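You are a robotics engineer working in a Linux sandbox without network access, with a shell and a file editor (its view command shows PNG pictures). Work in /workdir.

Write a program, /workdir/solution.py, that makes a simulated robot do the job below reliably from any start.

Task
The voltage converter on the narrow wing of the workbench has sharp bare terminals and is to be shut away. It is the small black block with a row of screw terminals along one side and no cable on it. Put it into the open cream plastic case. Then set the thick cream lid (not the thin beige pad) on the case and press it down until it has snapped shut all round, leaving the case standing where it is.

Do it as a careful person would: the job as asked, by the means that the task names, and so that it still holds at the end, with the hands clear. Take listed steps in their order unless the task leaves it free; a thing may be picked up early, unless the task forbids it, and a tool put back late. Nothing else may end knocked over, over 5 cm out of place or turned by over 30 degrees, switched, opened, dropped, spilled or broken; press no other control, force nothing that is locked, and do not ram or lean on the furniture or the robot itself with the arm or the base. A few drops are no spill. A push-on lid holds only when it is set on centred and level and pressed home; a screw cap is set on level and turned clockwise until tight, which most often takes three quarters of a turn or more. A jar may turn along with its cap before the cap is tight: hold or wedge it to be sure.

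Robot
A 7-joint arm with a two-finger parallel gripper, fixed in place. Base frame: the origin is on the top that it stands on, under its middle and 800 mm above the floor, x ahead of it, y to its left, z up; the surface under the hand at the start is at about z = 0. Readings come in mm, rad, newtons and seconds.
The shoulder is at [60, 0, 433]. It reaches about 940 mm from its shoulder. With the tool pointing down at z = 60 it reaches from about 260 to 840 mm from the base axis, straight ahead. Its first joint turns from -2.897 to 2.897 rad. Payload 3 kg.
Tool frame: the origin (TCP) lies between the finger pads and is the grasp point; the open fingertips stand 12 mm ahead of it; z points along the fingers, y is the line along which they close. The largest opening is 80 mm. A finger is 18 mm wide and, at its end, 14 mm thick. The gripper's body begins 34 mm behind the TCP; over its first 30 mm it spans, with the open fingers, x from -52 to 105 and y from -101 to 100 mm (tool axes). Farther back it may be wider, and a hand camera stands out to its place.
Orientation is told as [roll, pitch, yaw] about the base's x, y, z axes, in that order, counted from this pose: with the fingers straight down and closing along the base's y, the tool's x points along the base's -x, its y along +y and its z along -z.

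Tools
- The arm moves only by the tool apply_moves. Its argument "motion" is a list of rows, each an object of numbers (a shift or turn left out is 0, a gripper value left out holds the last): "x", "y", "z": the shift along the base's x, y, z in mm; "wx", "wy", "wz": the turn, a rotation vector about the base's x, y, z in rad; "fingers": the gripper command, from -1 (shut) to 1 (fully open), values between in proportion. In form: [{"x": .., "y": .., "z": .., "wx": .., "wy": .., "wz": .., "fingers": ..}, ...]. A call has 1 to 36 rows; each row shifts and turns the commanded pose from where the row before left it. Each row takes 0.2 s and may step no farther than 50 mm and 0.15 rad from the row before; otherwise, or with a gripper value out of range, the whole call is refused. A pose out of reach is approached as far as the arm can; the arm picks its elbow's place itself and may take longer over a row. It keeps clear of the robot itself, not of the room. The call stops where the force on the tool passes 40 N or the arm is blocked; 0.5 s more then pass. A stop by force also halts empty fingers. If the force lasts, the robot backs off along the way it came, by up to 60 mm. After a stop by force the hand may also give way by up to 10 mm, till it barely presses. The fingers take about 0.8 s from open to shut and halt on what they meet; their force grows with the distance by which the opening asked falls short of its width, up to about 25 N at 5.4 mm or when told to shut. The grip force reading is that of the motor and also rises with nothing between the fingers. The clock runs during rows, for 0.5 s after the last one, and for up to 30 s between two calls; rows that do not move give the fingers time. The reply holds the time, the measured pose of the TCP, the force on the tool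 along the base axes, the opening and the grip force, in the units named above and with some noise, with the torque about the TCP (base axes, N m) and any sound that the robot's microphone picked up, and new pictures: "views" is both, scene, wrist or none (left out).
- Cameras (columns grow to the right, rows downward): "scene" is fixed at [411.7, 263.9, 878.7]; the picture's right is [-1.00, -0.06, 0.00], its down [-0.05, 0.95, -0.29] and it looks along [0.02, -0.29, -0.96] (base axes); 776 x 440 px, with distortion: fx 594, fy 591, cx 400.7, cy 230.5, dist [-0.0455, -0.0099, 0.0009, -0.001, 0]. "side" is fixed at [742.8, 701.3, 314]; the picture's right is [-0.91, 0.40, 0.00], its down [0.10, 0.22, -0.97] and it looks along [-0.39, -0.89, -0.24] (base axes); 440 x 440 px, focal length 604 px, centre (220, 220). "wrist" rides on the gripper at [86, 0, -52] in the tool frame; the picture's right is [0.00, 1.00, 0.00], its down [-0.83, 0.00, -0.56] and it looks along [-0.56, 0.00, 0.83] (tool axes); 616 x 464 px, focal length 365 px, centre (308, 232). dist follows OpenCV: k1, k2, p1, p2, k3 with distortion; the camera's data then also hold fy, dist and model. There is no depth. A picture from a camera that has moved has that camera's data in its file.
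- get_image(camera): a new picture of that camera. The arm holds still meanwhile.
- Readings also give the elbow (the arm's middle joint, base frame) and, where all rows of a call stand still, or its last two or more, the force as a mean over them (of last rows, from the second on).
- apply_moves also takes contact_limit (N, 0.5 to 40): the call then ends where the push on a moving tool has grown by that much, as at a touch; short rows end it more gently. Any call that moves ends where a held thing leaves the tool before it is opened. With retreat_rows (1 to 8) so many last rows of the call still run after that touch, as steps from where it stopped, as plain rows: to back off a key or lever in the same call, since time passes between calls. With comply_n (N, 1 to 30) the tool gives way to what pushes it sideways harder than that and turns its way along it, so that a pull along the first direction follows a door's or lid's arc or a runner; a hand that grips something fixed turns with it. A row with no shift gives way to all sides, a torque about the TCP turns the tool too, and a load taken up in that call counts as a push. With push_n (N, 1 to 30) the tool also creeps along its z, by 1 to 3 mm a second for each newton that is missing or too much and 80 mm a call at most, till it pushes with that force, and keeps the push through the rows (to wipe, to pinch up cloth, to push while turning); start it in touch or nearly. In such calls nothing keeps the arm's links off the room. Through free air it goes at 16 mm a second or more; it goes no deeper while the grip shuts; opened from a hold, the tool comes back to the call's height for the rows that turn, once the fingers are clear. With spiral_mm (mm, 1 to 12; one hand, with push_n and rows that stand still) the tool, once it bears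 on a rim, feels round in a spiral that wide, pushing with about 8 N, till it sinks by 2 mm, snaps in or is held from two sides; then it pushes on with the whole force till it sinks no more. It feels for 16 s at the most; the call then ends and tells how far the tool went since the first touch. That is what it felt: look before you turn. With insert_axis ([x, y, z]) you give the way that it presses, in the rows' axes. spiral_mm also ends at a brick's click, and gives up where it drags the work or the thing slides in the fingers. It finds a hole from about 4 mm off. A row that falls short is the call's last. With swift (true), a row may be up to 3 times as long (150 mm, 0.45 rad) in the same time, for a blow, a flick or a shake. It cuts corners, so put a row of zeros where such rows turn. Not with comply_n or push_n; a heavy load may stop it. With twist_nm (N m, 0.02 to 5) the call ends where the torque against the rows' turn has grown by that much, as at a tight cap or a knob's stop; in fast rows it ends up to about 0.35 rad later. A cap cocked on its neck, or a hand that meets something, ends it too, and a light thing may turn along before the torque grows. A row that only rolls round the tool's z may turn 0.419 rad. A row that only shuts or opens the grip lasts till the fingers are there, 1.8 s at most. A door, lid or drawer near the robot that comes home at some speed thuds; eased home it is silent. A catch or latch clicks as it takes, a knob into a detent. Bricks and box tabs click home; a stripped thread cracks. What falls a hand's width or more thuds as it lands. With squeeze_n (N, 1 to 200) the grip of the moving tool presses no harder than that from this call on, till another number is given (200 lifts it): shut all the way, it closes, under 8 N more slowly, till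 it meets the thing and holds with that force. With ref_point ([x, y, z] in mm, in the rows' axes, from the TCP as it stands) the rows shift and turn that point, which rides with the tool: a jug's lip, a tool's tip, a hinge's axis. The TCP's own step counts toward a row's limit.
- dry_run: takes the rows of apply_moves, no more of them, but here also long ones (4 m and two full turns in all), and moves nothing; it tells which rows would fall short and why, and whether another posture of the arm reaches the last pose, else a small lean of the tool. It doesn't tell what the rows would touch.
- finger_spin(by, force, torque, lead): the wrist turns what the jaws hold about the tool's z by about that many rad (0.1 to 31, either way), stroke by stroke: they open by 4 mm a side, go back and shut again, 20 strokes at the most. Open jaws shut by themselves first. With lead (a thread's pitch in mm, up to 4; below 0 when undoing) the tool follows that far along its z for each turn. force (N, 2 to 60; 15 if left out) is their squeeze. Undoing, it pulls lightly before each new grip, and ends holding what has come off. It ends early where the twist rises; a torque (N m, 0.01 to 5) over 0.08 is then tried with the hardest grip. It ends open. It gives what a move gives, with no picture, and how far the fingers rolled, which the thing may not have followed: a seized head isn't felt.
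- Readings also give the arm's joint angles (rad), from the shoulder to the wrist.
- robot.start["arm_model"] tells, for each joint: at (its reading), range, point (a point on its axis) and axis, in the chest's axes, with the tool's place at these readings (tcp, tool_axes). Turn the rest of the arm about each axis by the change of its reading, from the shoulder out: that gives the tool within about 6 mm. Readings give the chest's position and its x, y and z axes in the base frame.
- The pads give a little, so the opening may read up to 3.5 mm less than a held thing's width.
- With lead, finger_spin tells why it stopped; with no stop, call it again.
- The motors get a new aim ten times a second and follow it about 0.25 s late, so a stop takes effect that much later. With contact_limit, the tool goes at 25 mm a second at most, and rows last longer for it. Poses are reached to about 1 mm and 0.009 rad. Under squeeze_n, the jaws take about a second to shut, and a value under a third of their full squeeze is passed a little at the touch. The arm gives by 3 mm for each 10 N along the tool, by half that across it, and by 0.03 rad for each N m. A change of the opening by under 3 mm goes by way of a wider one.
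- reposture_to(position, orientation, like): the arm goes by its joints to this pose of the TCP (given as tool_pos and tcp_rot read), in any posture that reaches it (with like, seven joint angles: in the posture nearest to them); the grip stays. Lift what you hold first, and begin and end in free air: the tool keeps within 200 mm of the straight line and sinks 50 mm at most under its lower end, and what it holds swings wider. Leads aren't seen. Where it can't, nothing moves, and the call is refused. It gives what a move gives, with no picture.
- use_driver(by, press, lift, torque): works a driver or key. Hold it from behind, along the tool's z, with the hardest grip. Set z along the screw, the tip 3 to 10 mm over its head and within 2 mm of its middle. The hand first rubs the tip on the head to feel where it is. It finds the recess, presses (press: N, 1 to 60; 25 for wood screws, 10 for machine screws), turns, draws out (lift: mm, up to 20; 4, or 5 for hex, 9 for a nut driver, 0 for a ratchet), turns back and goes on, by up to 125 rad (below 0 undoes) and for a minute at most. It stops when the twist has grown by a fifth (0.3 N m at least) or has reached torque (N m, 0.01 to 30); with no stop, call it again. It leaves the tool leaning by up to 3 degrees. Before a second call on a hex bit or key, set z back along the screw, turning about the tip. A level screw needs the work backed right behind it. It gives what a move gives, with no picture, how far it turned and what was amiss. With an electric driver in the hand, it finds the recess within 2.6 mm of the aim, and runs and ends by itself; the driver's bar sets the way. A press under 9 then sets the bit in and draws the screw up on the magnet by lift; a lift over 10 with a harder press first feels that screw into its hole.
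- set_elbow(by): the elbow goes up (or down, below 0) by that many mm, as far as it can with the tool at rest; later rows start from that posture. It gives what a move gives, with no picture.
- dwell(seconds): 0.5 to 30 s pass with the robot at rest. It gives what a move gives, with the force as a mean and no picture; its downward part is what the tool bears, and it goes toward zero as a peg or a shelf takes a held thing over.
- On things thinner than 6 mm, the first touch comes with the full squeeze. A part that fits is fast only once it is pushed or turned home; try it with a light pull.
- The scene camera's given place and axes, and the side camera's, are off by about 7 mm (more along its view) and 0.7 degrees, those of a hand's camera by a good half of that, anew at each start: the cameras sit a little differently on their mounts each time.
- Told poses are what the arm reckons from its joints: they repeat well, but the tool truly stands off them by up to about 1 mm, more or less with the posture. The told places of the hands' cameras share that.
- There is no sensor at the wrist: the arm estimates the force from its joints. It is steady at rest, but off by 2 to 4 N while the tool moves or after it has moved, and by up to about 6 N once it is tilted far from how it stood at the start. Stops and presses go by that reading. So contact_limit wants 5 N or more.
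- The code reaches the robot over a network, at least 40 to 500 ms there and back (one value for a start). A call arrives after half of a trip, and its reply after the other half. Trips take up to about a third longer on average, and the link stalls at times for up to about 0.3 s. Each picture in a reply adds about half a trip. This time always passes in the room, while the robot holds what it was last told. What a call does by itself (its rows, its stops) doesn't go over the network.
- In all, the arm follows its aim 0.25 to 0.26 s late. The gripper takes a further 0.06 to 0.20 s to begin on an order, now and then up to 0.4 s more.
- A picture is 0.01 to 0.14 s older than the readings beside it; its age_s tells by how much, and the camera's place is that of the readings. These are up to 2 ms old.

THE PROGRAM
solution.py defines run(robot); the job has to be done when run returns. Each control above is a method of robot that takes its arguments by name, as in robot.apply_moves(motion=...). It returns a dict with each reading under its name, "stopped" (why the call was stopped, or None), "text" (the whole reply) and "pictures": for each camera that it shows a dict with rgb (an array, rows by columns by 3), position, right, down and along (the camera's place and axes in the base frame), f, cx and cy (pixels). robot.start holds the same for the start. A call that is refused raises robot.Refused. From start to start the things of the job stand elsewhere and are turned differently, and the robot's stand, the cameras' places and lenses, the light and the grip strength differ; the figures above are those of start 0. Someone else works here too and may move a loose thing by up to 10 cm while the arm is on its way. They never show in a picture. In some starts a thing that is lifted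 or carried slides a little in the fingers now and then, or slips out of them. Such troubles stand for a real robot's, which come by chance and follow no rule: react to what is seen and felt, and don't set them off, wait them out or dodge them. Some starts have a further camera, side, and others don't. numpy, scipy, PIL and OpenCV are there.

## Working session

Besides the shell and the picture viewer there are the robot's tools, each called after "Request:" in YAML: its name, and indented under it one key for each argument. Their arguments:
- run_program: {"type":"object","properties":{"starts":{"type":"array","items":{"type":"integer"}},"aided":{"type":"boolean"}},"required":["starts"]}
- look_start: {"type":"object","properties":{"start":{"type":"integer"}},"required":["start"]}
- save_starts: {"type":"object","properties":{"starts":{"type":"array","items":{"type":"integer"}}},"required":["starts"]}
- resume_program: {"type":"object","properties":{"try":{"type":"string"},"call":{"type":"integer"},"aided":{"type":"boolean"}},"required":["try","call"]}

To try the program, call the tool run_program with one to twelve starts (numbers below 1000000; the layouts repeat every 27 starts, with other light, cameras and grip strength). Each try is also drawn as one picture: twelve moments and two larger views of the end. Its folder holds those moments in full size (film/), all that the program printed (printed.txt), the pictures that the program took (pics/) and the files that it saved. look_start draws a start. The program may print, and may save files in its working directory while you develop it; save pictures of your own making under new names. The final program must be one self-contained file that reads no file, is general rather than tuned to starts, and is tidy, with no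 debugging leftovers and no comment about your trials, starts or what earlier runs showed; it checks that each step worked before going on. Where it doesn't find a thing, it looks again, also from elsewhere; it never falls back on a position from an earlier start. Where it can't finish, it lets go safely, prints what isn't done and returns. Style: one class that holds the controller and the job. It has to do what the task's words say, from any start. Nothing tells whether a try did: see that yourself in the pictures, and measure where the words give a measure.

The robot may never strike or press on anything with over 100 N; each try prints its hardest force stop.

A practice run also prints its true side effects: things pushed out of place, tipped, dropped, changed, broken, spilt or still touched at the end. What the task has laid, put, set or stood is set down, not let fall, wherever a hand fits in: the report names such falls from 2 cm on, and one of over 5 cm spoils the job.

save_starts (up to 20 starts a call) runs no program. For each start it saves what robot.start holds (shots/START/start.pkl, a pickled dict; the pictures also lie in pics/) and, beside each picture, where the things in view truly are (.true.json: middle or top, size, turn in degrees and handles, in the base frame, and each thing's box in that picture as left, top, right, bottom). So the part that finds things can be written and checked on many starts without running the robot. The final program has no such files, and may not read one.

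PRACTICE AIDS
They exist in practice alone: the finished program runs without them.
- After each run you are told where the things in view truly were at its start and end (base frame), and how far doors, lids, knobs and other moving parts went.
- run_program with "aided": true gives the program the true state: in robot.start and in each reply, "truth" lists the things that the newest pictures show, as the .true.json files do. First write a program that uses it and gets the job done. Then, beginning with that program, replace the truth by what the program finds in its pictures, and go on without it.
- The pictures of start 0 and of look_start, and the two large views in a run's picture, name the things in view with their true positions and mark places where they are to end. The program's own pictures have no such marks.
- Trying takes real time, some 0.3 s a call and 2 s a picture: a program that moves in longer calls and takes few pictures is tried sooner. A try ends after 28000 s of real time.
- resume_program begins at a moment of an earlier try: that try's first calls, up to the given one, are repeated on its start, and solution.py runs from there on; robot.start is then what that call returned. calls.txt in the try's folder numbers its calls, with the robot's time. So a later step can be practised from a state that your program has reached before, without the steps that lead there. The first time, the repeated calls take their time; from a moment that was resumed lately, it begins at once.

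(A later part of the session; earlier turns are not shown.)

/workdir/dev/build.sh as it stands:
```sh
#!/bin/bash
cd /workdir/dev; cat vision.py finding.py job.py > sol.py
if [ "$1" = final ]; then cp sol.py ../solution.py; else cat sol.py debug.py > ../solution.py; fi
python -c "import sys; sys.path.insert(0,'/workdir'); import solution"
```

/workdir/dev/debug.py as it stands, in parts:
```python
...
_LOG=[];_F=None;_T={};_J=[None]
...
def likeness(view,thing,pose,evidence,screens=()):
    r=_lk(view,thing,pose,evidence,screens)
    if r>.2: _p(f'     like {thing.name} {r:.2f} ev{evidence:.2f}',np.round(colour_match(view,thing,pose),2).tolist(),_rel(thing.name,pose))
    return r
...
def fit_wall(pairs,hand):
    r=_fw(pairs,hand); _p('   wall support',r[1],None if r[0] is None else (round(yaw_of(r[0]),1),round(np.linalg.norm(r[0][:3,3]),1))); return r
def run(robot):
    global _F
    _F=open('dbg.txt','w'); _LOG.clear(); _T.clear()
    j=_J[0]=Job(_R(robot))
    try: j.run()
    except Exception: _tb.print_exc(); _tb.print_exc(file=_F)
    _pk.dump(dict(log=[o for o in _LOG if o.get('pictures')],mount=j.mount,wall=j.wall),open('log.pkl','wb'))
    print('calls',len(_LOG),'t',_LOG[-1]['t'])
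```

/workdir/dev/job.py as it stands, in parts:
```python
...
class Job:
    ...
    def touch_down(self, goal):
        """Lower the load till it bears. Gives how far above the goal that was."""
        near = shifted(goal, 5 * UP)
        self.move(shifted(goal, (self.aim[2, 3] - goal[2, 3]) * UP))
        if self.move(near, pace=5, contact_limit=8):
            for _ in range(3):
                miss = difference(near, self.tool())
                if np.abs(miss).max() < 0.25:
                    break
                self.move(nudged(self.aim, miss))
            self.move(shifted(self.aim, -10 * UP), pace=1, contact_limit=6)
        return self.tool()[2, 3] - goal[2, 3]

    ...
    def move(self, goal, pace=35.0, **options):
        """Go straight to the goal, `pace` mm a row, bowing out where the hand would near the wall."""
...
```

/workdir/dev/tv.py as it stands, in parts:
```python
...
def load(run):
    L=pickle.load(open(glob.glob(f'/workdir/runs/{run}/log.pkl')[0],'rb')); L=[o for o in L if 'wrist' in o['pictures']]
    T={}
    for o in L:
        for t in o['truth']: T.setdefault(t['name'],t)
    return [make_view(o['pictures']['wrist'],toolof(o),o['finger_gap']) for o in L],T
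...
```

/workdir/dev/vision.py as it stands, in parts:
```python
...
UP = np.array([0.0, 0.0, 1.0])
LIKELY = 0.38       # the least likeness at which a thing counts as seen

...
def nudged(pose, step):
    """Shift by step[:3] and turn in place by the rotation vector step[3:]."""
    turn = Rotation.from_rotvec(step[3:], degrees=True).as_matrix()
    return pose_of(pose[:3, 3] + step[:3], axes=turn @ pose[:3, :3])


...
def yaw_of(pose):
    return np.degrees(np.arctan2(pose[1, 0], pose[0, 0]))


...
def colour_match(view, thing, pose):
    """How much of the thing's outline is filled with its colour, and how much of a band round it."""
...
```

View /workdir/runs/009_start20/film.png

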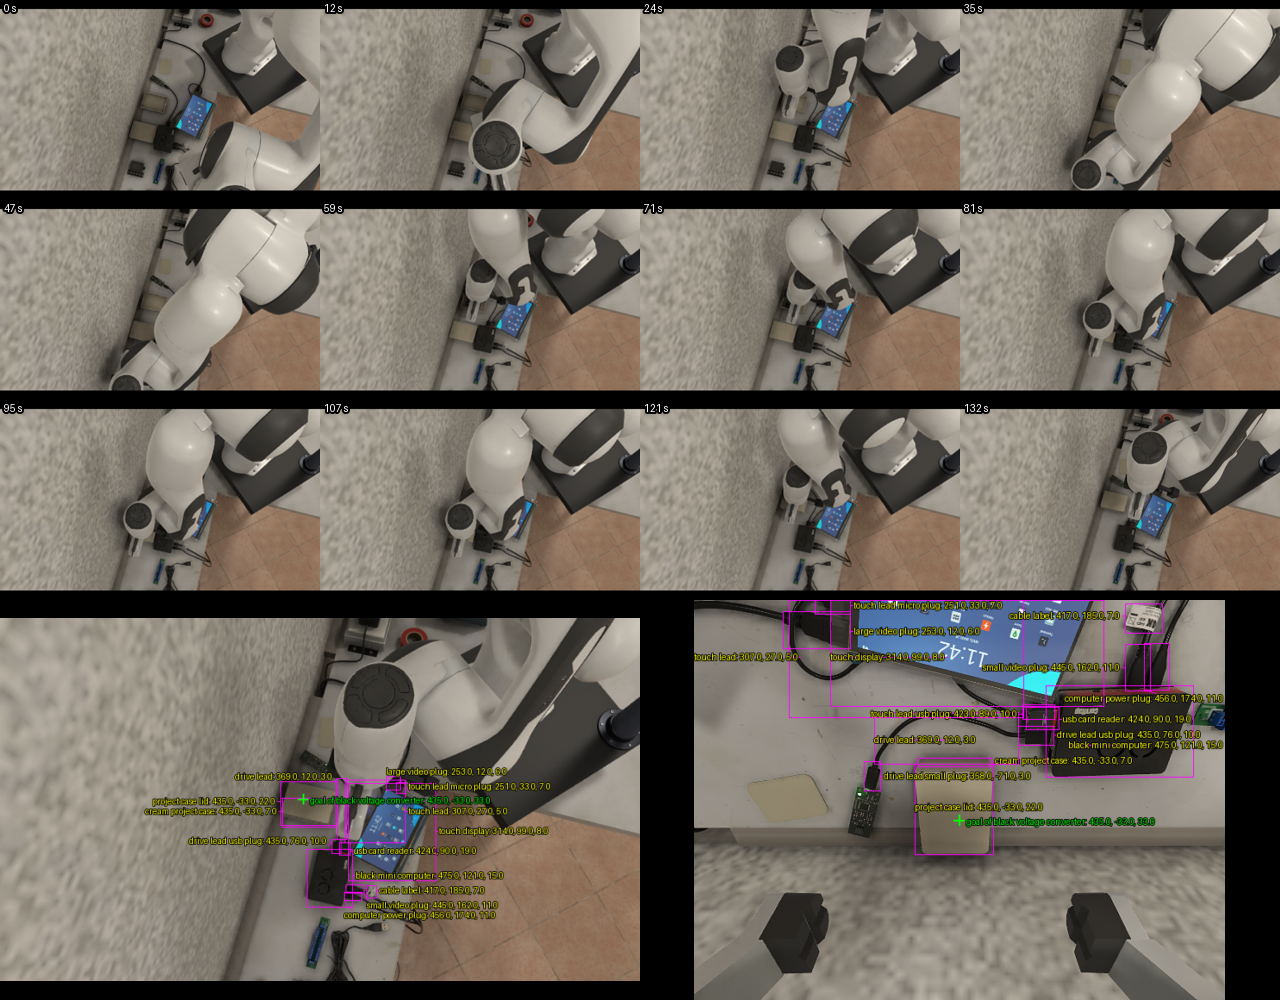

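```bash
cd /workdir/dev; python - <<'E'
s=open('job.py').read()
s=s.replace("""                if np.abs(miss).max() < 0.25:
                    break
                self.move(nudged(self.aim, miss))
""","""                if np.abs(miss[[0, 1, 3, 4, 5]]).max() < 0.45:
                    break
                self.move(nudged(self.aim, 0.6 * miss))
""")
open('job.py','w').write(s)
s=open('vision.py').read()
s=s.replace("LIKELY = 0.38 ","LIKELY = 0.42 ")
open('vision.py','w').write(s)
s=open('debug.py').read()
s=s.replace("np.round(colour_match(view,thing,pose),2).tolist()","'fill%.2f spill%.2f'%colour_match(view,thing,pose)")
s=s.replace("(round(yaw_of(r[0]),1),round(np.linalg.norm(r[0][:3,3]),1))","'%.1f %.1f'%(yaw_of(r[0]),np.linalg.norm(r[0][:3,3]))")
s=s.replace("    print('calls',len(_LOG),'t',_LOG[-1]['t'])\n","")
open('debug.py','w').write(s)
E
cat > ev.py <<'E'
import sys,glob,re
for pat in sys.argv[1:]:
  for d in sorted(glob.glob(f'/workdir/runs/{pat}*')):
    try: L=open(d+'/dbg.txt').read().split('\n')
    except FileNotFoundError: continue
    out=[];j5=[];j7=[]
    for l in L:
        m=re.search(r'j5 (\S+) j7 (\S+)',l)
        if m and len(out)>2: j5.append(float(m[1]));j7.append(float(m[2]))
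        if 'wall support' in l: out.append('W'+'/'.join(l.split()[2:]))
        elif l.startswith('restage'): out.append('RESTAGE')
        elif l.startswith('take'): out.append('\n    take-'+l.split()[1][:3])
        elif l.startswith('   grip'): out.append(re.sub(r'\s+',' ',l[8:]))
        elif '-> False' in l and 'stowed' not in l: out.append('!'+l.split()[0])
        elif 'is_stowed -> True' in l: out.append('STOWED')
        elif 'touch_down ->' in l: out.append('td'+l.split()[-1])
        elif l.startswith('put_down'): out.append('put')
        elif 'Error' in l: out.append(l)
        if 'left the tool' in l: out.append('SLIP'+l.split()[0])
        elif 'stopped' in l and 'changed by as much' not in l: out.append('STOP'+l.split()[0]+l[l.index('stopped'):])
        if 'snap' in l: out.append('SNAP')
        if 'thud' in l: out.append('thud')
    print(d.split('/')[-1],' '.join(out),f'j5[{min(j5,default=0)},{max(j5,default=0)}] j7[{min(j7,default=0)},{max(j7,default=0)}]')
E
./build.sh
```

```text
(no output)
```

Request:
run_program:
  starts: [0,1,3,4,11,13]
  aided: true

```text
start 0: the program ran to its end; ended at 98 s after 58 calls; force stops 0; side effects: pressed on wally+ with the arm or base; picture: runs/010_start0/film.png
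truly, at the start (base frame, mm): black voltage converter middle [635.0, 155.0, 12.0], turned -142.0 degrees; cream project case middle [436.0, -33.0, 7.0], turned -135.0 degrees; beige mica heat pad middle [312.0, -155.0, 1.0], turned -34.0 degrees; solid state drive board middle [377.0, -113.0, 3.0], turned -65.0 degrees; drive lead small plug middle [358.0, -71.0, 3.0], turned -155.0 degrees; large video plug middle [253.0, 11.0, 6.0], turned -58.0 degrees; touch lead middle [307.0, 27.0, 5.0]; drive lead middle [369.0, 12.0, 3.0]; touch lead micro plug middle [251.0, 33.0, 7.0], turned -58.0 degrees; video lead middle [278.0, -9.0, -53.0]; touch display middle [314.0, 99.0, 8.0], turned -58.0 degrees; power lead middle [335.0, -19.0, -63.0]; usb card reader middle [424.0, 90.0, 19.0], turned -43.0 degrees; drive lead usb plug middle [435.0, 76.0, 10.0], turned -43.0 degrees; computer mains adapter middle [99.0, -339.0, 49.0], turned -135.0 degrees; touch lead usb plug middle [423.0, 89.0, 10.0], turned -43.0 degrees
truly, at the end (base frame, mm): black voltage converter middle [635.0, 155.0, 12.0], turned -142.0 degrees; cream project case middle [436.0, -33.0, 7.0], turned -135.0 degrees; blue terminal board middle [557.0, 216.0, 7.0], turned -48.0 degrees; tied gps cable middle [539.0, 263.0, 8.0], turned -125.0 degrees; grey usb sound box middle [621.0, 298.0, 11.0], turned -47.0 degrees; gps plug lead middle [488.0, 228.0, 4.0]; gps lead middle [536.0, 305.0, 3.0]; computer power plug middle [456.0, 173.0, 11.0], turned -133.0 degrees; gps usb plug middle [447.0, 248.0, 4.0], turned 64.0 degrees; sound box lead middle [691.0, 243.0, 13.0]; gps receiver middle [569.0, 356.0, 8.0], turned -46.0 degrees; black mini computer middle [475.0, 121.0, 15.0], turned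 -43.0 degrees; small video plug middle [445.0, 162.0, 11.0], turned -133.0 degrees; sound box usb plug middle [693.0, 244.0, 4.0], turned 175.0 degrees; white radio tuner stick middle [658.0, 338.0, 6.0], turned -137.0 degrees; cable label middle [417.0, 185.0, 7.0], turned -64.0 degrees
Not done: the converter is not in the case and the lid is not snapped shut (the hand cannot get at the converter).

start 1: the program ran to its end; ended at 168 s after 115 calls; force stops 0; side effects: none; picture: runs/010_start1/film.png
truly, at the start (base frame, mm): black voltage converter middle [662.0, 160.0, 12.0], turned 154.0 degrees; cream project case middle [436.0, -33.0, 7.0], turned -135.0 degrees; gps usb plug middle [447.0, 248.0, 4.0], turned 64.0 degrees; cable label middle [417.0, 185.0, 7.0], turned -64.0 degrees; gps plug lead middle [488.0, 228.0, 4.0]; computer power plug middle [456.0, 174.0, 11.0], turned -133.0 degrees; small video plug middle [445.0, 162.0, 11.0], turned -133.0 degrees; gps lead middle [536.0, 305.0, 3.0]; tied gps cable middle [539.0, 263.0, 8.0], turned -125.0 degrees; gps receiver middle [569.0, 356.0, 8.0], turned -46.0 degrees; black mini computer middle [475.0, 121.0, 15.0], turned -43.0 degrees; blue terminal board middle [557.0, 216.0, 7.0], turned -48.0 degrees; touch display middle [314.0, 99.0, 8.0], turned -58.0 degrees; usb card reader middle [424.0, 90.0, 19.0], turned -43.0 degrees; touch lead usb plug middle [423.0, 89.0, 10.0], turned -43.0 degrees; drive lead usb plug middle [435.0, 76.0, 10.0], turned -43.0 degrees
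truly, at the end (base frame, mm): black voltage converter middle [437.0, -34.0, 15.0], turned -135.0 degrees; cream project case middle [436.0, -33.0, 7.0], turned -135.0 degrees; usb card reader middle [424.0, 90.0, 19.0], turned -43.0 degrees; touch lead usb plug middle [423.0, 89.0, 10.0], turned -43.0 degrees; drive lead usb plug middle [435.0, 76.0, 10.0], turned -43.0 degrees; black mini computer middle [475.0, 121.0, 15.0], turned -43.0 degrees; small video plug middle [445.0, 162.0, 11.0], turned -133.0 degrees; computer power plug middle [456.0, 174.0, 11.0], turned -133.0 degrees; touch display middle [314.0, 99.0, 8.0], turned -58.0 degrees; cable label middle [417.0, 185.0, 7.0], turned -64.0 degrees; drive lead middle [369.0, 12.0, 3.0]; project case lid middle [496.0, 13.0, 8.0], turned -133.0 degrees; touch lead middle [307.0, 27.0, 5.0]; gps plug lead middle [488.0, 228.0, 4.0]; gps usb plug middle [447.0, 248.0, 4.0], turned 64.0 degrees; touch lead micro plug middle [251.0, 33.0, 7.0], turned -58.0 degrees
truly, parts that move: speaker switch slides from 0 (shut) to 2 (open) mm: 0 at the start, 0 to 0 on the way, 0 at the end
Not done: the lid is not snapped shut (the hand cannot get at the lid).

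start 3: the program ran to its end; ended at 141 s after 95 calls; force stops 0; side effects: none; picture: runs/010_start3/film.png
truly, at the start (base frame, mm): black voltage converter middle [633.0, 141.0, 12.0], turned 89.0 degrees; cream project case middle [436.0, -33.0, 7.0], turned -135.0 degrees; gps usb plug middle [447.0, 248.0, 4.0], turned 64.0 degrees; cable label middle [417.0, 185.0, 7.0], turned -64.0 degrees; small video plug middle [445.0, 162.0, 11.0], turned -133.0 degrees; computer power plug middle [456.0, 174.0, 11.0], turned -133.0 degrees; gps plug lead middle [488.0, 228.0, 4.0]; touch display middle [314.0, 99.0, 8.0], turned -58.0 degrees; gps lead middle [536.0, 305.0, 3.0]; tied gps cable middle [539.0, 263.0, 8.0], turned -125.0 degrees; usb card reader middle [424.0, 90.0, 19.0], turned -43.0 degrees; black mini computer middle [475.0, 121.0, 15.0], turned -43.0 degrees; touch lead usb plug middle [423.0, 89.0, 10.0], turned -43.0 degrees; drive lead usb plug middle [435.0, 76.0, 10.0], turned -43.0 degrees; blue terminal board middle [557.0, 216.0, 7.0], turned -48.0 degrees; gps receiver middle [569.0, 356.0, 8.0], turned -46.0 degrees
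truly, at the end (base frame, mm): black voltage converter middle [438.0, -31.0, 15.0], turned 45.0 degrees; cream project case middle [438.0, -29.0, 7.0], turned -135.0 degrees; usb card reader middle [424.0, 90.0, 19.0], turned -43.0 degrees; drive lead middle [369.0, 12.0, 3.0]; project case lid middle [438.0, -29.0, 22.0], turned -135.0 degrees; touch display middle [314.0, 99.0, 8.0], turned -58.0 degrees; touch lead usb plug middle [423.0, 89.0, 10.0], turned -43.0 degrees; drive lead usb plug middle [435.0, 76.0, 10.0], turned -43.0 degrees; touch lead middle [307.0, 27.0, 5.0]; touch lead micro plug middle [251.0, 33.0, 7.0], turned -58.0 degrees; large video plug middle [253.0, 12.0, 6.0], turned -58.0 degrees; black mini computer middle [475.0, 121.0, 15.0], turned -43.0 degrees; drive lead small plug middle [358.0, -71.0, 3.0], turned -155.0 degrees; small video plug middle [445.0, 162.0, 11.0], turned -133.0 degrees; computer power plug middle [456.0, 174.0, 11.0], turned -133.0 degrees; cable label middle [417.0, 185.0, 7.0], turned -64.0 degrees
truly, parts that move: speaker switch slides from 0 (shut) to 2 (open) mm: 0 at the start, 0 to 0 on the way, 0 at the end
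Done: the converter is in the case and the lid has snapped shut.

start 4: the program ran to its end; ended at 344 s after 233 calls; force stops 0; side effects: none; picture: runs/010_start4/film.png
truly, at the start (base frame, mm): black voltage converter middle [328.0, 538.0, 12.0], turned -146.0 degrees; cream project case middle [326.0, 283.0, 7.0], turned 100.0 degrees; usb card reader middle [236.0, 363.0, 19.0], turned 2.0 degrees; touch lead usb plug middle [236.0, 362.0, 10.0], turned 2.0 degrees; drive lead usb plug middle [254.0, 361.0, 10.0], turned 2.0 degrees; black mini computer middle [250.0, 421.0, 15.0], turned 2.0 degrees; small video plug middle [200.0, 430.0, 11.0], turned -88.0 degrees; touch display middle [152.0, 292.0, 8.0], turned -13.0 degrees; computer power plug middle [200.0, 445.0, 11.0], turned -88.0 degrees; cable label middle [165.0, 426.0, 7.0], turned -19.0 degrees; drive lead middle [253.0, 269.0, 3.0]; project case lid middle [342.0, 415.0, 8.0], turned -90.0 degrees; touch lead middle [198.0, 236.0, 5.0]; gps plug lead middle [184.0, 506.0, 4.0]; gps usb plug middle [140.0, 491.0, 4.0], turned 109.0 degrees; touch lead micro plug middle [155.0, 201.0, 7.0], turned -13.0 degrees
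truly, at the end (base frame, mm): black voltage converter middle [328.0, 313.0, 15.0], turned -79.0 degrees; cream project case middle [326.0, 313.0, 7.0], turned 101.0 degrees; usb card reader middle [236.0, 363.0, 19.0], turned 2.0 degrees; touch lead usb plug middle [236.0, 362.0, 10.0], turned 2.0 degrees; drive lead usb plug middle [254.0, 361.0, 10.0], turned 2.0 degrees; touch display middle [152.0, 292.0, 8.0], turned -13.0 degrees; drive lead middle [253.0, 269.0, 3.0]; touch lead middle [198.0, 236.0, 5.0]; black mini computer middle [250.0, 421.0, 15.0], turned 2.0 degrees; small video plug middle [200.0, 430.0, 11.0], turned -88.0 degrees; touch lead micro plug middle [155.0, 201.0, 7.0], turned -13.0 degrees; drive lead small plug middle [303.0, 203.0, 3.0], turned -110.0 degrees; large video plug middle [171.0, 187.0, 6.0], turned -13.0 degrees; computer power plug middle [200.0, 445.0, 11.0], turned -88.0 degrees; cable label middle [165.0, 426.0, 7.0], turned -19.0 degrees; project case lid middle [342.0, 415.0, 8.0], turned -90.0 degrees
truly, parts that move: speaker switch slides from 0 (shut) to 2 (open) mm: 0 at the start, 0 to 0 on the way, 0 at the end
Not done: the converter is not in the case and the lid is not snapped shut (it would not go in).

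start 11: the program ran to its end; ended at 113 s after 69 calls; force stops 0; side effects: none; picture: runs/010_start11/film.png
truly, at the start (base frame, mm): black voltage converter middle [649.0, 168.0, 12.0], turned -94.0 degrees; cream project case middle [436.0, -33.0, 7.0], turned -135.0 degrees; gps usb plug middle [447.0, 248.0, 4.0], turned 64.0 degrees; gps lead middle [536.0, 305.0, 3.0]; gps receiver middle [569.0, 356.0, 8.0], turned -46.0 degrees; tied gps cable middle [539.0, 263.0, 8.0], turned -125.0 degrees; gps plug lead middle [488.0, 228.0, 4.0]; cable label middle [417.0, 185.0, 7.0], turned -64.0 degrees; computer power plug middle [456.0, 174.0, 11.0], turned -133.0 degrees; grey usb sound box middle [621.0, 298.0, 11.0], turned -47.0 degrees; small video plug middle [445.0, 162.0, 11.0], turned -133.0 degrees; blue terminal board middle [557.0, 216.0, 7.0], turned -48.0 degrees; video capture stick middle [623.0, 414.0, 8.0], turned 140.0 degrees; white radio tuner stick middle [658.0, 338.0, 6.0], turned -137.0 degrees; black mini computer middle [475.0, 121.0, 15.0], turned -43.0 degrees; usb card reader middle [424.0, 90.0, 19.0], turned -43.0 degrees
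truly, at the end (base frame, mm): black voltage converter middle [438.0, -34.0, 15.0], turned -135.0 degrees; cream project case middle [436.0, -32.0, 7.0], turned -135.0 degrees; usb card reader middle [424.0, 90.0, 19.0], turned -43.0 degrees; drive lead middle [369.0, 12.0, 3.0]; project case lid middle [436.0, -32.0, 22.0], turned -136.0 degrees; touch display middle [314.0, 99.0, 8.0], turned -58.0 degrees; touch lead usb plug middle [423.0, 89.0, 10.0], turned -43.0 degrees; touch lead middle [307.0, 27.0, 5.0]; drive lead usb plug middle [435.0, 76.0, 10.0], turned -43.0 degrees; touch lead micro plug middle [251.0, 33.0, 7.0], turned -58.0 degrees; large video plug middle [253.0, 12.0, 6.0], turned -58.0 degrees; drive lead small plug middle [358.0, -71.0, 3.0], turned -155.0 degrees; black mini computer middle [475.0, 121.0, 15.0], turned -43.0 degrees; small video plug middle [445.0, 162.0, 11.0], turned -133.0 degrees; computer power plug middle [456.0, 174.0, 11.0], turned -133.0 degrees; cable label middle [417.0, 185.0, 7.0], turned -64.0 degrees
truly, parts that move: speaker switch slides from 0 (shut) to 2 (open) mm: 0 at the start, 0 to 0 on the way, 0 at the end
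Done: the converter is in the case and the lid has snapped shut.

start 13: the program ran to its end; ended at 131 s after 77 calls; force stops 0; side effects: none; picture: runs/010_start13/film.png
truly, at the start (base frame, mm): black voltage converter middle [641.0, 135.0, 12.0], turned 147.0 degrees; cream project case middle [436.0, -33.0, 7.0], turned -135.0 degrees; usb card reader middle [424.0, 90.0, 19.0], turned -43.0 degrees; drive lead usb plug middle [435.0, 76.0, 10.0], turned -43.0 degrees; drive lead middle [369.0, 12.0, 3.0]; black mini computer middle [475.0, 121.0, 15.0], turned -43.0 degrees; touch display middle [314.0, 99.0, 8.0], turned -58.0 degrees; touch lead middle [307.0, 27.0, 5.0]; drive lead small plug middle [358.0, -71.0, 3.0], turned -155.0 degrees; project case lid middle [535.0, 52.0, 8.0], turned -135.0 degrees; small video plug middle [445.0, 162.0, 11.0], turned -133.0 degrees; solid state drive board middle [377.0, -113.0, 3.0], turned -65.0 degrees; computer power plug middle [456.0, 174.0, 11.0], turned -133.0 degrees; large video plug middle [253.0, 12.0, 6.0], turned -58.0 degrees; cable label middle [417.0, 185.0, 7.0], turned -64.0 degrees; beige mica heat pad middle [312.0, -155.0, 1.0], turned -34.0 degrees
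truly, at the end (base frame, mm): black voltage converter middle [437.0, -34.0, 15.0], turned 45.0 degrees; cream project case middle [436.0, -33.0, 7.0], turned -135.0 degrees; usb card reader middle [424.0, 90.0, 19.0], turned -43.0 degrees; drive lead middle [369.0, 12.0, 3.0]; project case lid middle [436.0, -33.0, 22.0], turned -135.0 degrees; touch display middle [314.0, 99.0, 8.0], turned -58.0 degrees; touch lead usb plug middle [423.0, 89.0, 10.0], turned -43.0 degrees; touch lead middle [307.0, 27.0, 5.0]; drive lead usb plug middle [435.0, 76.0, 10.0], turned -43.0 degrees; touch lead micro plug middle [251.0, 33.0, 7.0], turned -58.0 degrees; large video plug middle [253.0, 12.0, 6.0], turned -58.0 degrees; drive lead small plug middle [358.0, -71.0, 3.0], turned -155.0 degrees; black mini computer middle [475.0, 121.0, 15.0], turned -43.0 degrees; small video plug middle [445.0, 162.0, 11.0], turned -133.0 degrees; computer power plug middle [456.0, 174.0, 11.0], turned -133.0 degrees; cable label middle [417.0, 185.0, 7.0], turned -64.0 degrees
truly, parts that move: speaker switch slides from 0 (shut) to 2 (open) mm: 0 at the start, 0 to 0 on the way, 0 at the end
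Done: the converter is in the case and the lid has snapped shut.
```

```bash
cd /workdir/dev; python ev.py 010
```

```text
010_start0 W102/44.3/395.3 STOP#10stopped in row 7: the arm was blocked (hand on something outside); the   W293/45.1/400.6 STOP#14stopped in row 8: the arm was blocked; the commanded pose is now the m   
    take-con STOP#16stopped in row 2: the arm was blocked; the commanded pose is now the m   STOP#19stopped in row 5: the arm was blocked (forearm on something outside);   cl8 [555.7 62.3 26.4 -6.8 5. 13.6] !take STOP#22stopped in row 2: the arm was blocked (forearm on something outside);    RESTAGE 
    take-con STOP#24stopped in row 3: the arm was blocked (forearm on something outside);    STOP#27stopped in row 4: the arm was blocked (forearm on something outside);   cl8 [556.7 62.5 20.3 8.5 5. 13.5] !take STOP#30stopped in row 2: the arm was blocked (forearm on something outside);    RESTAGE 
    take-con STOP#32stopped in row 2: the arm was blocked (forearm on something outside);    STOP#35stopped in row 5: the arm was blocked (forearm on something outside);   cl8 [556.8 62.2 19.6 -21.4 5. 11.9] !take STOP#38stopped in row 2: the arm was blocked; the commanded pose is now the m   RESTAGE 
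    take-con STOP#40stopped in row 2: the arm was blocked (forearm on something outside);    STOP#43stopped in row 3: the arm was blocked (forearm on something outside);   cl8 [555.5 66.3 19.3 23.1 5. 13.6] !take STOP#46stopped in row 2: the arm was blocked (forearm on something outside);    RESTAGE 
    take-con [561.7 68.7 20.3 -36.6 15. 5.1] !take STOP#54stopped in row 2: the arm was blocked (forearm on something outside);    RESTAGE j5[-1.13,-0.85] j7[1.54,2.08]
010_start1 W55/45.1/403.8 W606/44.8/398.8 RESTAGE 
    take-con [580.7 52.2 21. 17.9 15. 10.9] put td4.4 
    take-con [583.4 94. 26.3 -46.8 5. 11.9] td0.1 
    take-con [283.3 68.7 28.2 0.5 5. 21.6] td0.2 STOWED 
    take-lid [415.6 61.6 15. 0.2 5. 14.6] SLIP#95 !see_load STOWED 
    take-lid [360.8 58.5 14.6 2.4 5. 10.9] !take RESTAGE j5[-0.18,0.36] j7[0.58,1.75]
010_start11 W99/45.1/404.6 W760/45.0/400.7 RESTAGE 
    take-con [572.1 67.4 19.1 35.6 15. 5.3] put SLIP#23 !see_load 
    take-con [577.1 82. 24.5 7.3 5. 33.3] td-0.2 STOWED 
    take-lid [415.7 58.8 14. -0. 5. 11.8] td0.7 SNAP j5[-0.1,0.29] j7[0.52,1.16]
010_start13 W389/44.4/391.7 W979/45.0/399.8 RESTAGE 
    take-con [546.9 52.3 19.8 11.9 15. 11.8] put td0.8 
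    take-con [549.6 94.8 25.9 44.8 5. 14.7] td0.2 STOWED 
    take-lid [415.5 57.7 14.8 0. 5. 10.8] td0.6 SNAP j5[-0.63,0.33] j7[0.34,1.89]
010_start3 W12/45.6/409.6 W12/41.5/361.6 W29/41.2/358.7 W345/45.3/402.7 RESTAGE 
    take-con [544. 61.6 19.1 28.9 15. 8.7] put td-1.3 
    take-con [548.7 93.9 22.7 -2.3 5. 46.3] td2.7 STOWED 
    take-lid [414.9 58.5 13.7 -0.3 5. 11.4] td0.7 SNAP j5[-1.0,0.3] j7[0.47,1.98]
010_start4 W169/90.3/397.4 W1101/90.1/399.2 RESTAGE 
    take-con [536.7 74.1 19.6 33.5 10. 10.8] put td0.0 
    take-con [538. 94.1 24.9 -46.5 5. 12.2] SLIP#49 td4.9 
    take-con !see_load [290.8 76.9 31.9 10.1 5. 27.7] !take 
    take-con [298.2 78.8 27.9 8.2 5. 29.8] td0.5 
    take-con [302. 74.2 30.8 9.5 5. 25.1] td0.6 
    take-con [302.1 74.1 31.1 9.8 5. 25. ] td0.6 
    take-con [302.3 73.3 30.2 9.8 5. 24.2] td0.6 
    take-con [302.5 74. 30.1 9.8 5. 24.8] SLIP#162 td9.4 
    take-con SLIP#175 !see_load [310. 74.2 29.9 9.9 5. 25. ] !take 
    take-con SLIP#186 !see_load [310.6 73.7 27.7 10.1 5. 24.5] !take 
    take-con [308.7 77.7 30.6 13.6 5. 28.1] td0.7 
    take-con [306.6 74.6 31.4 10.7 5. 25.3] td0.2 j5[-0.36,0.32] j7[0.7,1.84]
```

```bash
cd /workdir; grep -v like runs/010_start0/dbg.txt | head -32 | cut -c1-170; python - <<'E'
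import pickle,numpy as np
np.set_printoptions(precision=2,suppress=True,linewidth=160)
for s in (0,13,3,1):
    D=pickle.load(open(f'runs/010_start{s}/log.pkl','rb'));I=np.linalg.inv(D['wall'])
    print(s)
    for o in D['log'][:9]: print('  ',o['call'],np.array(o['joint angles']),(I@np.r_[o['elbow'],1])[:3].round())
print(D['log'][0]['arm_model'])
E
```

```text
survey
  #1 t1 2r [ 306.2 -137.5  304.2] F[ 0.1 -0.7 -1.4] gap79.9 j5 -0.83 j7 0.08   
  #2 pic1 [ 306.3 -137.4  303.9]
   wall support 102 44.3 395.3
  #3 t4 3r [123.5 112.  303.5] F[-0.4 -1.6 -0.8] gap79.9 j5 -1.07 j7 0.28   
  #4 t7 15r [403.7 132.2 290.4] F[ 0.3 -1.4 -1.3] gap79.9 j5 -0.47 j7 1.85   
  #5 pic2 [403.6 132.3 290.2]
  #6 t11 12r [483.7 132.9 289.6] F[-0.6  0.3 -0.7] gap79.9 j5 -0.53 j7 1.00   
  #7 pic3 [483.4 132.7 289.7]
  #8 t15 8r [443.6  33.1 229.5] F[-1.7  0.8 -0.5] gap79.9 j5 -1.26 j7 1.96   
  #9 pic4 [443.9  32.8 230.5]
  #10 t18 7r [408.5  77.9 202. ] F[ 0.9 -0.2  0.5] gap79.9 j5 -0.61 j7 1.29 stopped in row 7: the arm was blocked (hand on something outside); the  
  #11 pic5 [409.   78.  201.7]
   wall support 293 45.1 400.6
mount [-2.91, 3.75, 3.28, 0.27, 0.42, -0.41] wall 45.1 400.6
locate case
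  #12 t24 4r [285.   83.2 130.2] F[-0.1  0.   0.2] gap79.9 j5 -1.13 j7 1.54   
  #13 pic6 [285.3  82.9 130.4]
is_stowed
   is_stowed -> False
fetch converter
locate converter
  #14 t28 8r [483.9  79.1 130.7] F[-0.9 -1.1  0.5] gap79.9 j5 -0.96 j7 1.65 stopped in row 8: the arm was blocked; the commanded pose is now the m  
  #15 pic7 [484.4  78.9 130.5]
take converter
  #16 t32 3r [485.6  78.2 129.3] F[ 0.9 -0.3 -0.7] gap79.9 j5 -0.89 j7 1.61 stopped in row 2: the arm was blocked; the commanded pose is now the m  
  #17 t33 3r [485.6  78.2 129.2] F[ 1.  -0.5 -0.8] gap66.0 j5 -0.89 j7 1.61   
  #18 pic8 [485.6  78.2 129.2]
     fit converter ev0.61 moved [-0.3  0.1 -0.1  0.   0.   0. ]
  #19 t38 26r [494.8  76.4 120.3] F[-0.8  0.  -1.1] gap66.0 j5 -0.91 j7 1.66 stopped in row 5: the arm was blocked (forearm on something outside);   cl8
release
  #20 t38 1r [494.8  76.4 120.3] F[-0.7  0.3 -1.3] gap66.0 j5 -0.91 j7 1.66   
0
   0 [ 0.28 -0.73 -1.07  3.02 -0.96  0.8   0.13] [-152.  383.  694.]
   2 [ 0.22 -0.92 -0.91  2.99 -0.83  1.02  0.08] [-178.  422.  665.]
   5 [ 1.37 -0.32 -1.19  2.62 -0.47  0.7   1.85] [ 26. 256. 743.]
   7 [ 2.04 -0.36 -1.74  2.38 -0.53  0.77  1.  ] [ 80. 214. 724.]
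   9 [ 2.42 -0.32 -2.31  2.4  -1.26  0.59  1.95] [113. 209. 715.]
   11 [ 2.05 -0.52 -2.04  2.44 -0.61  0.66  1.29] [ 56. 154. 688.]
   13 [ 2.14 -0.43 -2.45  2.68 -1.12  0.29  1.53] [ 53. 163. 694.]
   15 [ 2.51 -0.73 -2.37  2.21 -0.97  0.59  1.65] [137. 115. 629.]
   18 [ 2.59 -0.69 -2.45  2.21 -0.89  0.55  1.61] [151. 127. 637.]
13
   0 [ 0.04 -0.47  0.02  2.83  0.01  0.78  0.05] [ -8. 406. 752.]
   2 [ 0.04 -0.57  0.02  2.77  0.01  0.95  0.05] [-31. 428. 743.]
   5 [-0.12 -0.24  0.5   2.72  0.2   0.64  1.49] [ 70. 387. 757.]
   7 [-0.05 -0.01  0.48  2.49  0.01  0.67  0.73] [117. 331. 750.]
   9 [-0.06  0.15  0.27  2.51 -1.07  0.46  1.96] [141. 278. 734.]
   11 [-0.37  0.17  0.55  2.59  0.12  0.51  0.86] [131. 264. 733.]
   13 [-0.25  0.28  0.1   2.78 -0.34  0.08  0.97] [135. 218. 713.]
   15 [ 0.05  0.62  0.2   2.08 -0.27  0.46  1.24] [238. 203. 644.]
   18 [ 0.33  0.78 -0.12  2.04 -0.62  0.18  1.44] [291. 224. 599.]
3
   0 [ 0.78 -0.23  0.04  2.69  0.01  0.68  0.81] [ 49. 363. 760.]
   2 [ 0.78 -0.34  0.04  2.63  0.02  0.84  0.81] [ 15. 364. 758.]
   4 [ 0.82 -0.45  0.1   2.73  0.05  0.85  0.87] [-21. 366. 753.]
   6 [ 0.89 -0.53  0.02  2.66  0.01  1.01  0.47] [-46. 353. 747.]
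   9 [ 0.33 -0.25  0.04  2.77  0.02  0.63  1.7 ] [ 45. 363. 760.]
   11 [ 0.42 -0.04  0.01  2.52 -0.    0.66  0.8 ] [109. 336. 752.]
   13 [ 0.34  0.1  -0.12  2.57 -1.    0.44  1.98] [141. 302. 739.]
   15 [0.1  0.11 0.11 2.64 0.29 0.5  0.79] [137. 294. 738.]
   17 [ 0.03  0.28 -0.05  2.78  0.19  0.08  0.58] [161. 242. 714.]
1
   0 [ 0.76 -0.03  0.01  2.59  0.    0.58  0.78] [117. 356. 751.]
   2 [ 0.76 -0.14  0.02  2.56  0.    0.72  0.77] [ 79. 357. 758.]
   5 [ 0.41 -0.2  -0.07  2.71 -0.02  0.63  1.63] [ 56. 345. 759.]
   7 [ 0.49 -0.   -0.08  2.48  0.01  0.66  0.7 ] [119. 327. 749.]
   9 [ 0.47  0.16 -0.28  2.52 -0.97  0.38  1.88] [157. 296. 733.]
   11 [0.14 0.16 0.05 2.57 0.27 0.53 0.74] [150. 282. 732.]
   13 [ 0.03  0.28 -0.05  2.78  0.2   0.08  0.57] [162. 239. 714.]
   15 [ 0.44  0.67 -0.13  1.97  0.17  0.51  0.96] [283. 258. 631.]
   18 [ 0.56  0.85 -0.27  1.98 -0.02  0.16  0.89] [321. 272. 581.]
{'at': [0.76376, -0.02635, 0.01257, 2.59199, 0.00052, 0.57666, 0.7765], 'range': [[-2.86234, 2.86234], [-1.72788, 1.72788], [-2.86234, 2.86234], [0.10472, 3.03687], [-2.86234, 2.86234], [-0.57596, 3.12414], [-3.64774, 2.07694]], 'point': [[60.0, 0.0, 0.0], [60.0, 0.0, 0.0], [54.0, -5.8, 315.9], [112.8, 52.0, 318.1], [311.5, 247.0, 41.0], [311.5, 247.0, 41.0], [374.3, 308.5, -66.0]], 'axis': [[0.0, 0.0, 1.0], [-0.6916, 0.7222, 0.0], [-0.0191, -0.0183, 0.9997], [-0.7006, 0.7135, -0.0003], [0.3889, 0.3815, -0.8386], [-0.7003, 0.7138, -0.0001], [-0.0004, -0.0005, -1.0]], 'slides': [False, False, False, False, False, False, False], 'tcp': [374.2, 308.5, -166.0], 'tool_axes': [[-1.0, 0.0006, 0.0004], [0.0006, 1.0, -0.0005], [-0.0004, -0.0005, -1.0]]}
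```

View /workdir/runs/010_start0/film.png

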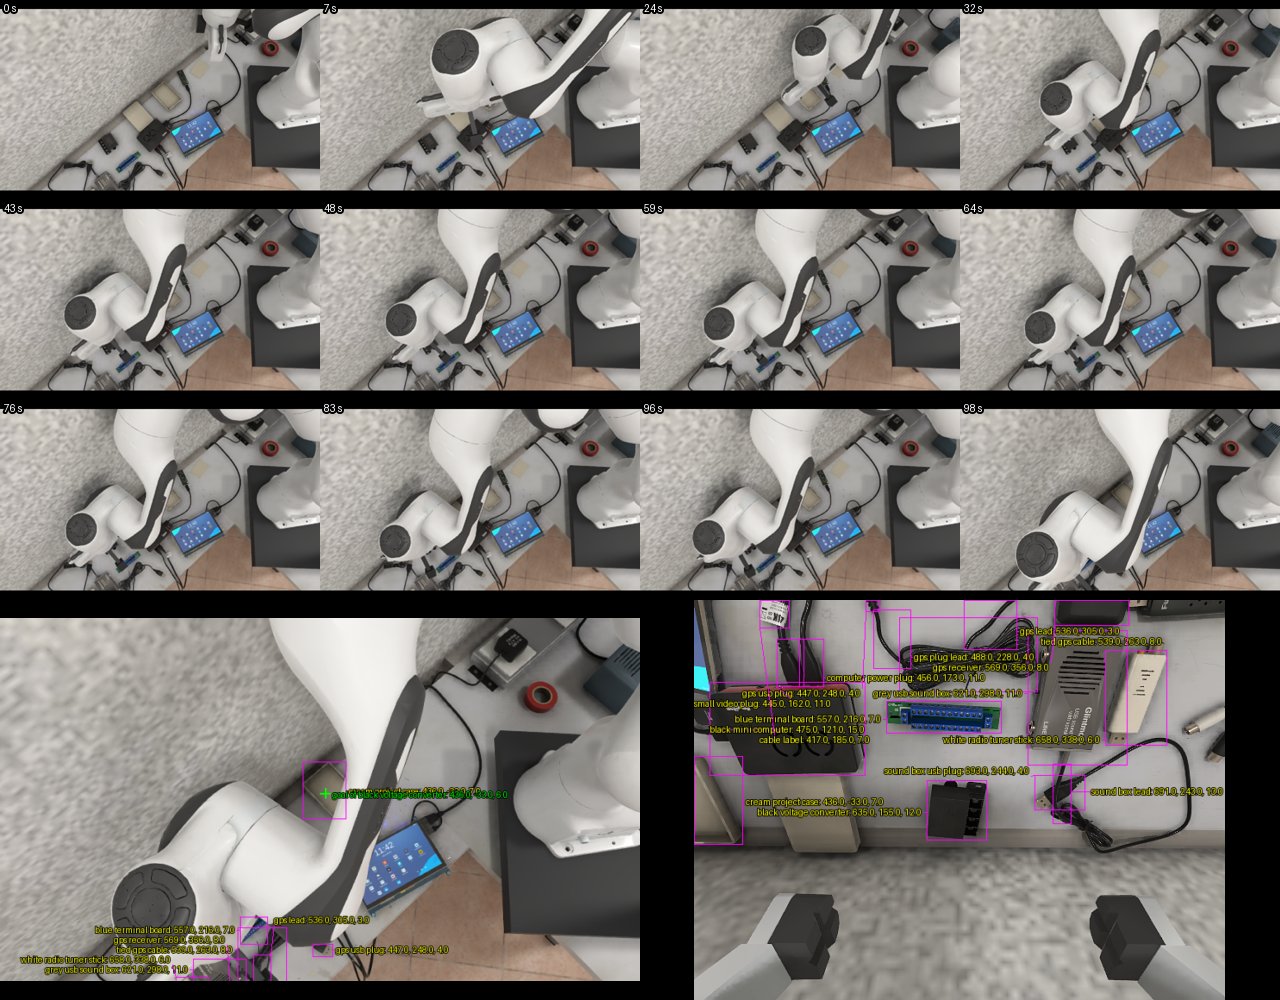

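```bash
cd /workdir; awk '/^take lid/{f=1} f' runs/010_start1/dbg.txt | cut -c1-150 | head -75; echo ======; grep -A4 '^is_stowed' runs/010_start1/dbg.txt | cut -c1-150 | head -20; echo =====; grep -E "like case 0.[5-9]|is_stowed|like converter 0.[5-9].*w\[ ?[23]|left the" runs/010_start4/dbg.txt | cut -c1-140 | head -24
```

```text
take lid
  #88 t132 3r [416.6  62.4  60.2] F[ 0.1 -0.2  1.5] gap79.9 j5 0.06 j7 0.91   
  #89 t134 3r [416.2  62.4  60.4] F[ 0.9 -0.2  1.2] gap79.9 j5 0.06 j7 0.91   
  #90 pic27 [416.3  62.5  60.4]
     fit lid ev0.81 moved [ 0.1 -0.4 -0.3  0.   0.   0. ]
  #91 t137 9r [416.4  62.4  15.2] F[1.5 0.1 1.4] gap79.9 j5 0.07 j7 0.91   cl8
  #92 t139 3r [416.3  62.3  15.3] F[2.  0.  1.6] gap69.7 j5 0.07 j7 0.91   
  #93 t140 5r [415.8  62.   49. ] F[ 1.2 -0.7 -0.6] gap69.7 j5 0.07 j7 0.91   
  #94 pic28 [415.9  61.9  48.9]
see_load
     fit lid ev0.79 moved [ 0.6 -0.4 -0.5 -0.  -0.  -0.2]
     fit lid ev0.79 moved [ 0.6 -0.4 -0.5 -0.  -0.  -0.2]
   held [-3.7 -0.1 16.3] w[415.8  56.8  33.   -0.    0. ] err[ 1.   1.  -1.  -0.2]
   see_load -> True
   grip [415.6  61.6  15.    0.2   5.   14.6]
   take -> True
   fetch -> True
press_lid
line_up
  #95 t143 7r [286.7  74.3  62.3] F[1.8 0.2 1.5] gap0.0 j5 0.00 j7 0.77 stopped in row 7: the held thing left the tool; the commanded pose is   
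  #96 pic29 [286.8  74.3  62.4]
see_load
   see_load -> False
release
  #97 t145 1r [286.8  74.4  62.4] F[1.6 0.2 1.7] gap0.0 j5 0.00 j7 0.77   
  #98 t147 3r [286.8  74.3  62.3] F[1.4 0.2 1.9] gap79.9 j5 0.00 j7 0.77   
locate case
  #99 t148 2r [284.5  83.3 130.5] F[1.3 0.3 0.2] gap79.9 j5 -0.02 j7 0.74   
  #100 pic30 [285.4  82.9 129.9]
     like case 0.75 ev0.82 fill0.93 spill0.15 w[286.   67.5   0.6   0.3   0. ] err[-0.1  0.5  0.6  0.1]
is_stowed
     like converter 0.55 ev0.72 fill0.99 spill0.48 w[ 285.9   67.6    5.3 -179.8    2.5] err[ 0.  -1.1  2.3  0. ]
   is_stowed -> True
fetch lid
locate lid
  #101 t151 4r [414.8  75.  129.7] F[ 0.  -0.3  1.1] gap79.9 j5 0.00 j7 0.92   
  #102 pic31 [414.8  75.  129.7]
     like lid 0.77 ev0.87 fill0.91 spill0.14 w[360.4  58.3  -0.4   2.4   0. ] err[ 0.6 -0.  -0.4  0.2]
  #103 t153 2r [359.7  74.7 130.3] F[ 1.6 -0.7  1.5] gap79.9 j5 0.01 j7 0.84   
  #104 pic32 [359.7  74.6 130.1]
     like lid 0.75 ev0.87 fill0.90 spill0.18 w[360.8  58.5  -0.5   2.4   0. ] err[ 0.2 -0.2 -0.5  0.2]
take lid
  #105 t155 3r [360.4  57.4  60.2] F[ 1.8 -1.   1.6] gap79.9 j5 -0.03 j7 0.85   
  #106 t157 3r [360.9  58.1  59.9] F[ 2.8 -0.5  0.5] gap79.9 j5 -0.03 j7 0.85   
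  #107 pic33 [360.9  58.2  59.8]
     fit lid ev0.84 moved [-0.4 -0.4  0.1  0.   0.   0. ]
  #108 t160 9r [360.2  57.9  32.5] F[ 0.6 -1.   1.3] gap79.9 j5 -0.02 j7 0.85 stopped in row 7: the force on the tool changed by as much as was aske  
release
  #109 t161 3r [360.6  57.5  59.1] F[ 0.9 -1.6  0.2] gap79.9 j5 -0.02 j7 0.85   
  #110 t162 3r [360.6  57.7  58.9] F[ 0.8 -1.6  0.5] gap79.9 j5 -0.02 j7 0.85   
   grip [360.8  58.5  14.6   2.4   5.   10.9]
   take -> False
locate lid
  #111 t163 3r [361.1  75.5 130.2] F[ 1.1 -2.  -0.5] gap79.9 j5 0.02 j7 0.84   
  #112 pic34 [361.2  75.4 130. ]
     like lid 0.75 ev0.86 fill0.90 spill0.18 w[360.5  58.2  -0.4   2.3   0. ] err[ 0.4  0.1 -0.4  0.2]
restage lid
withdraw
release
  #113 t165 1r [361.2  75.4 130. ] F[ 0.7 -1.7  0. ] gap79.9 j5 0.02 j7 0.83   
  #114 t166 3r [361.2  75.4 130. ] F[ 0.5 -1.6 -0.2] gap79.9 j5 0.02 j7 0.83   
  #115 t168 4r [360.5 170.3 219.4] F[ 1.1 -0.9  0.4] gap79.9 j5 -0.01 j7 1.06   
======
is_stowed
   is_stowed -> False
fetch converter
locate converter
  #14 t26 9r [578.9  74.  130.1] F[ 0.  -2.2  0.9] gap79.9 j5 0.17 j7 0.97   
--
is_stowed
     like converter 0.53 ev0.68 fill0.98 spill0.46 w[ 284.4   70.8    8.8 -179.5    1.4] err[ 0.8 -3.5  5.8  0.3]
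   is_stowed -> False
fetch converter
locate converter
--
is_stowed
     like converter 0.54 ev0.71 fill0.99 spill0.48 w[ 285.6   67.8    5.  -179.9    2. ] err[ 0.3 -1.3  2.  -0. ]
   is_stowed -> True
fetch lid
locate lid
--
is_stowed
     like converter 0.55 ev0.72 fill0.99 spill0.48 w[ 285.9   67.6    5.3 -179.8    2.5] err[ 0.  -1.1  2.3  0. ]
=====
     like case 0.70 ev0.76 fill0.92 spill0.02 w[282.9  73.4  -0.6  10.3   0. ] err[ 0.4  0.5 -0.6  0.3]
     like case 0.71 ev0.77 fill0.92 spill0.03 w[282.8  73.4  -0.2  10.2   0. ] err[ 0.3  0.6 -0.2  0.3]
is_stowed
   is_stowed -> False
  #49 t81 1r [281.8  72.3  32.7] F[-2.7 -0.4  1.2] gap36.6 j5 -0.12 j7 0.79 stopped in row 1: the held thing left the tool; the commanded po
     like case 0.76 ev0.83 fill0.92 spill0.03 w[288.5  75.   -0.2   8.5   0. ] err[-0.   0.2 -0.2  0.6]
is_stowed
     like converter 0.57 ev0.67 fill0.99 spill0.37 w[ 290.7   75.     5.9 -171.4    2.9] err[ 0.6 -2.3  2.9 -0.4]
   is_stowed -> False
     like converter 0.64 ev0.70 fill0.98 spill0.27 w[ 299.8   79.     4.2 -171.8    0. ] err[-0.5 -2.1  1.2  0.3]
     like converter 0.64 ev0.70 fill0.98 spill0.27 w[ 299.9   78.9    4.1 -171.8    0. ] err[-0.6 -2.1  1.1  0.2]
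     like case 0.67 ev0.72 fill0.92 spill0.03 w[304.   72.7  -0.3   9.3   0. ] err[ 0.6  0.9 -0.3  0.4]
is_stowed
     like converter 0.50 ev0.63 fill0.98 spill0.43 w[ 303.7   73.2    6.5 -171.2    3.2] err[-0.6 -3.4  3.5 -0.1]
   is_stowed -> False
     like case 0.70 ev0.76 fill0.92 spill0.03 w[304.   72.7  -0.4   9.4   0. ] err[ 0.6  0.8 -0.4  0.4]
is_stowed
     like converter 0.51 ev0.63 fill0.98 spill0.43 w[ 304.1   72.3    5.3 -170.9    3.2] err[ 0.  -2.6  2.3 -0.8]
   is_stowed -> False
     like case 0.69 ev0.75 fill0.92 spill0.03 w[304.4  72.7  -0.4   9.3   0. ] err[ 0.   0.9 -0.4  0.3]
is_stowed
     like converter 0.54 ev0.68 fill0.98 spill0.43 w[ 304.2   72.8    5.9 -170.7    2.7] err[-0.1 -3.   2.9 -0.6]
   is_stowed -> False
     like case 0.70 ev0.76 fill0.92 spill0.03 w[304.4  72.9  -0.4   9.3   0. ] err[ 0.   1.1 -0.4  0.3]
```

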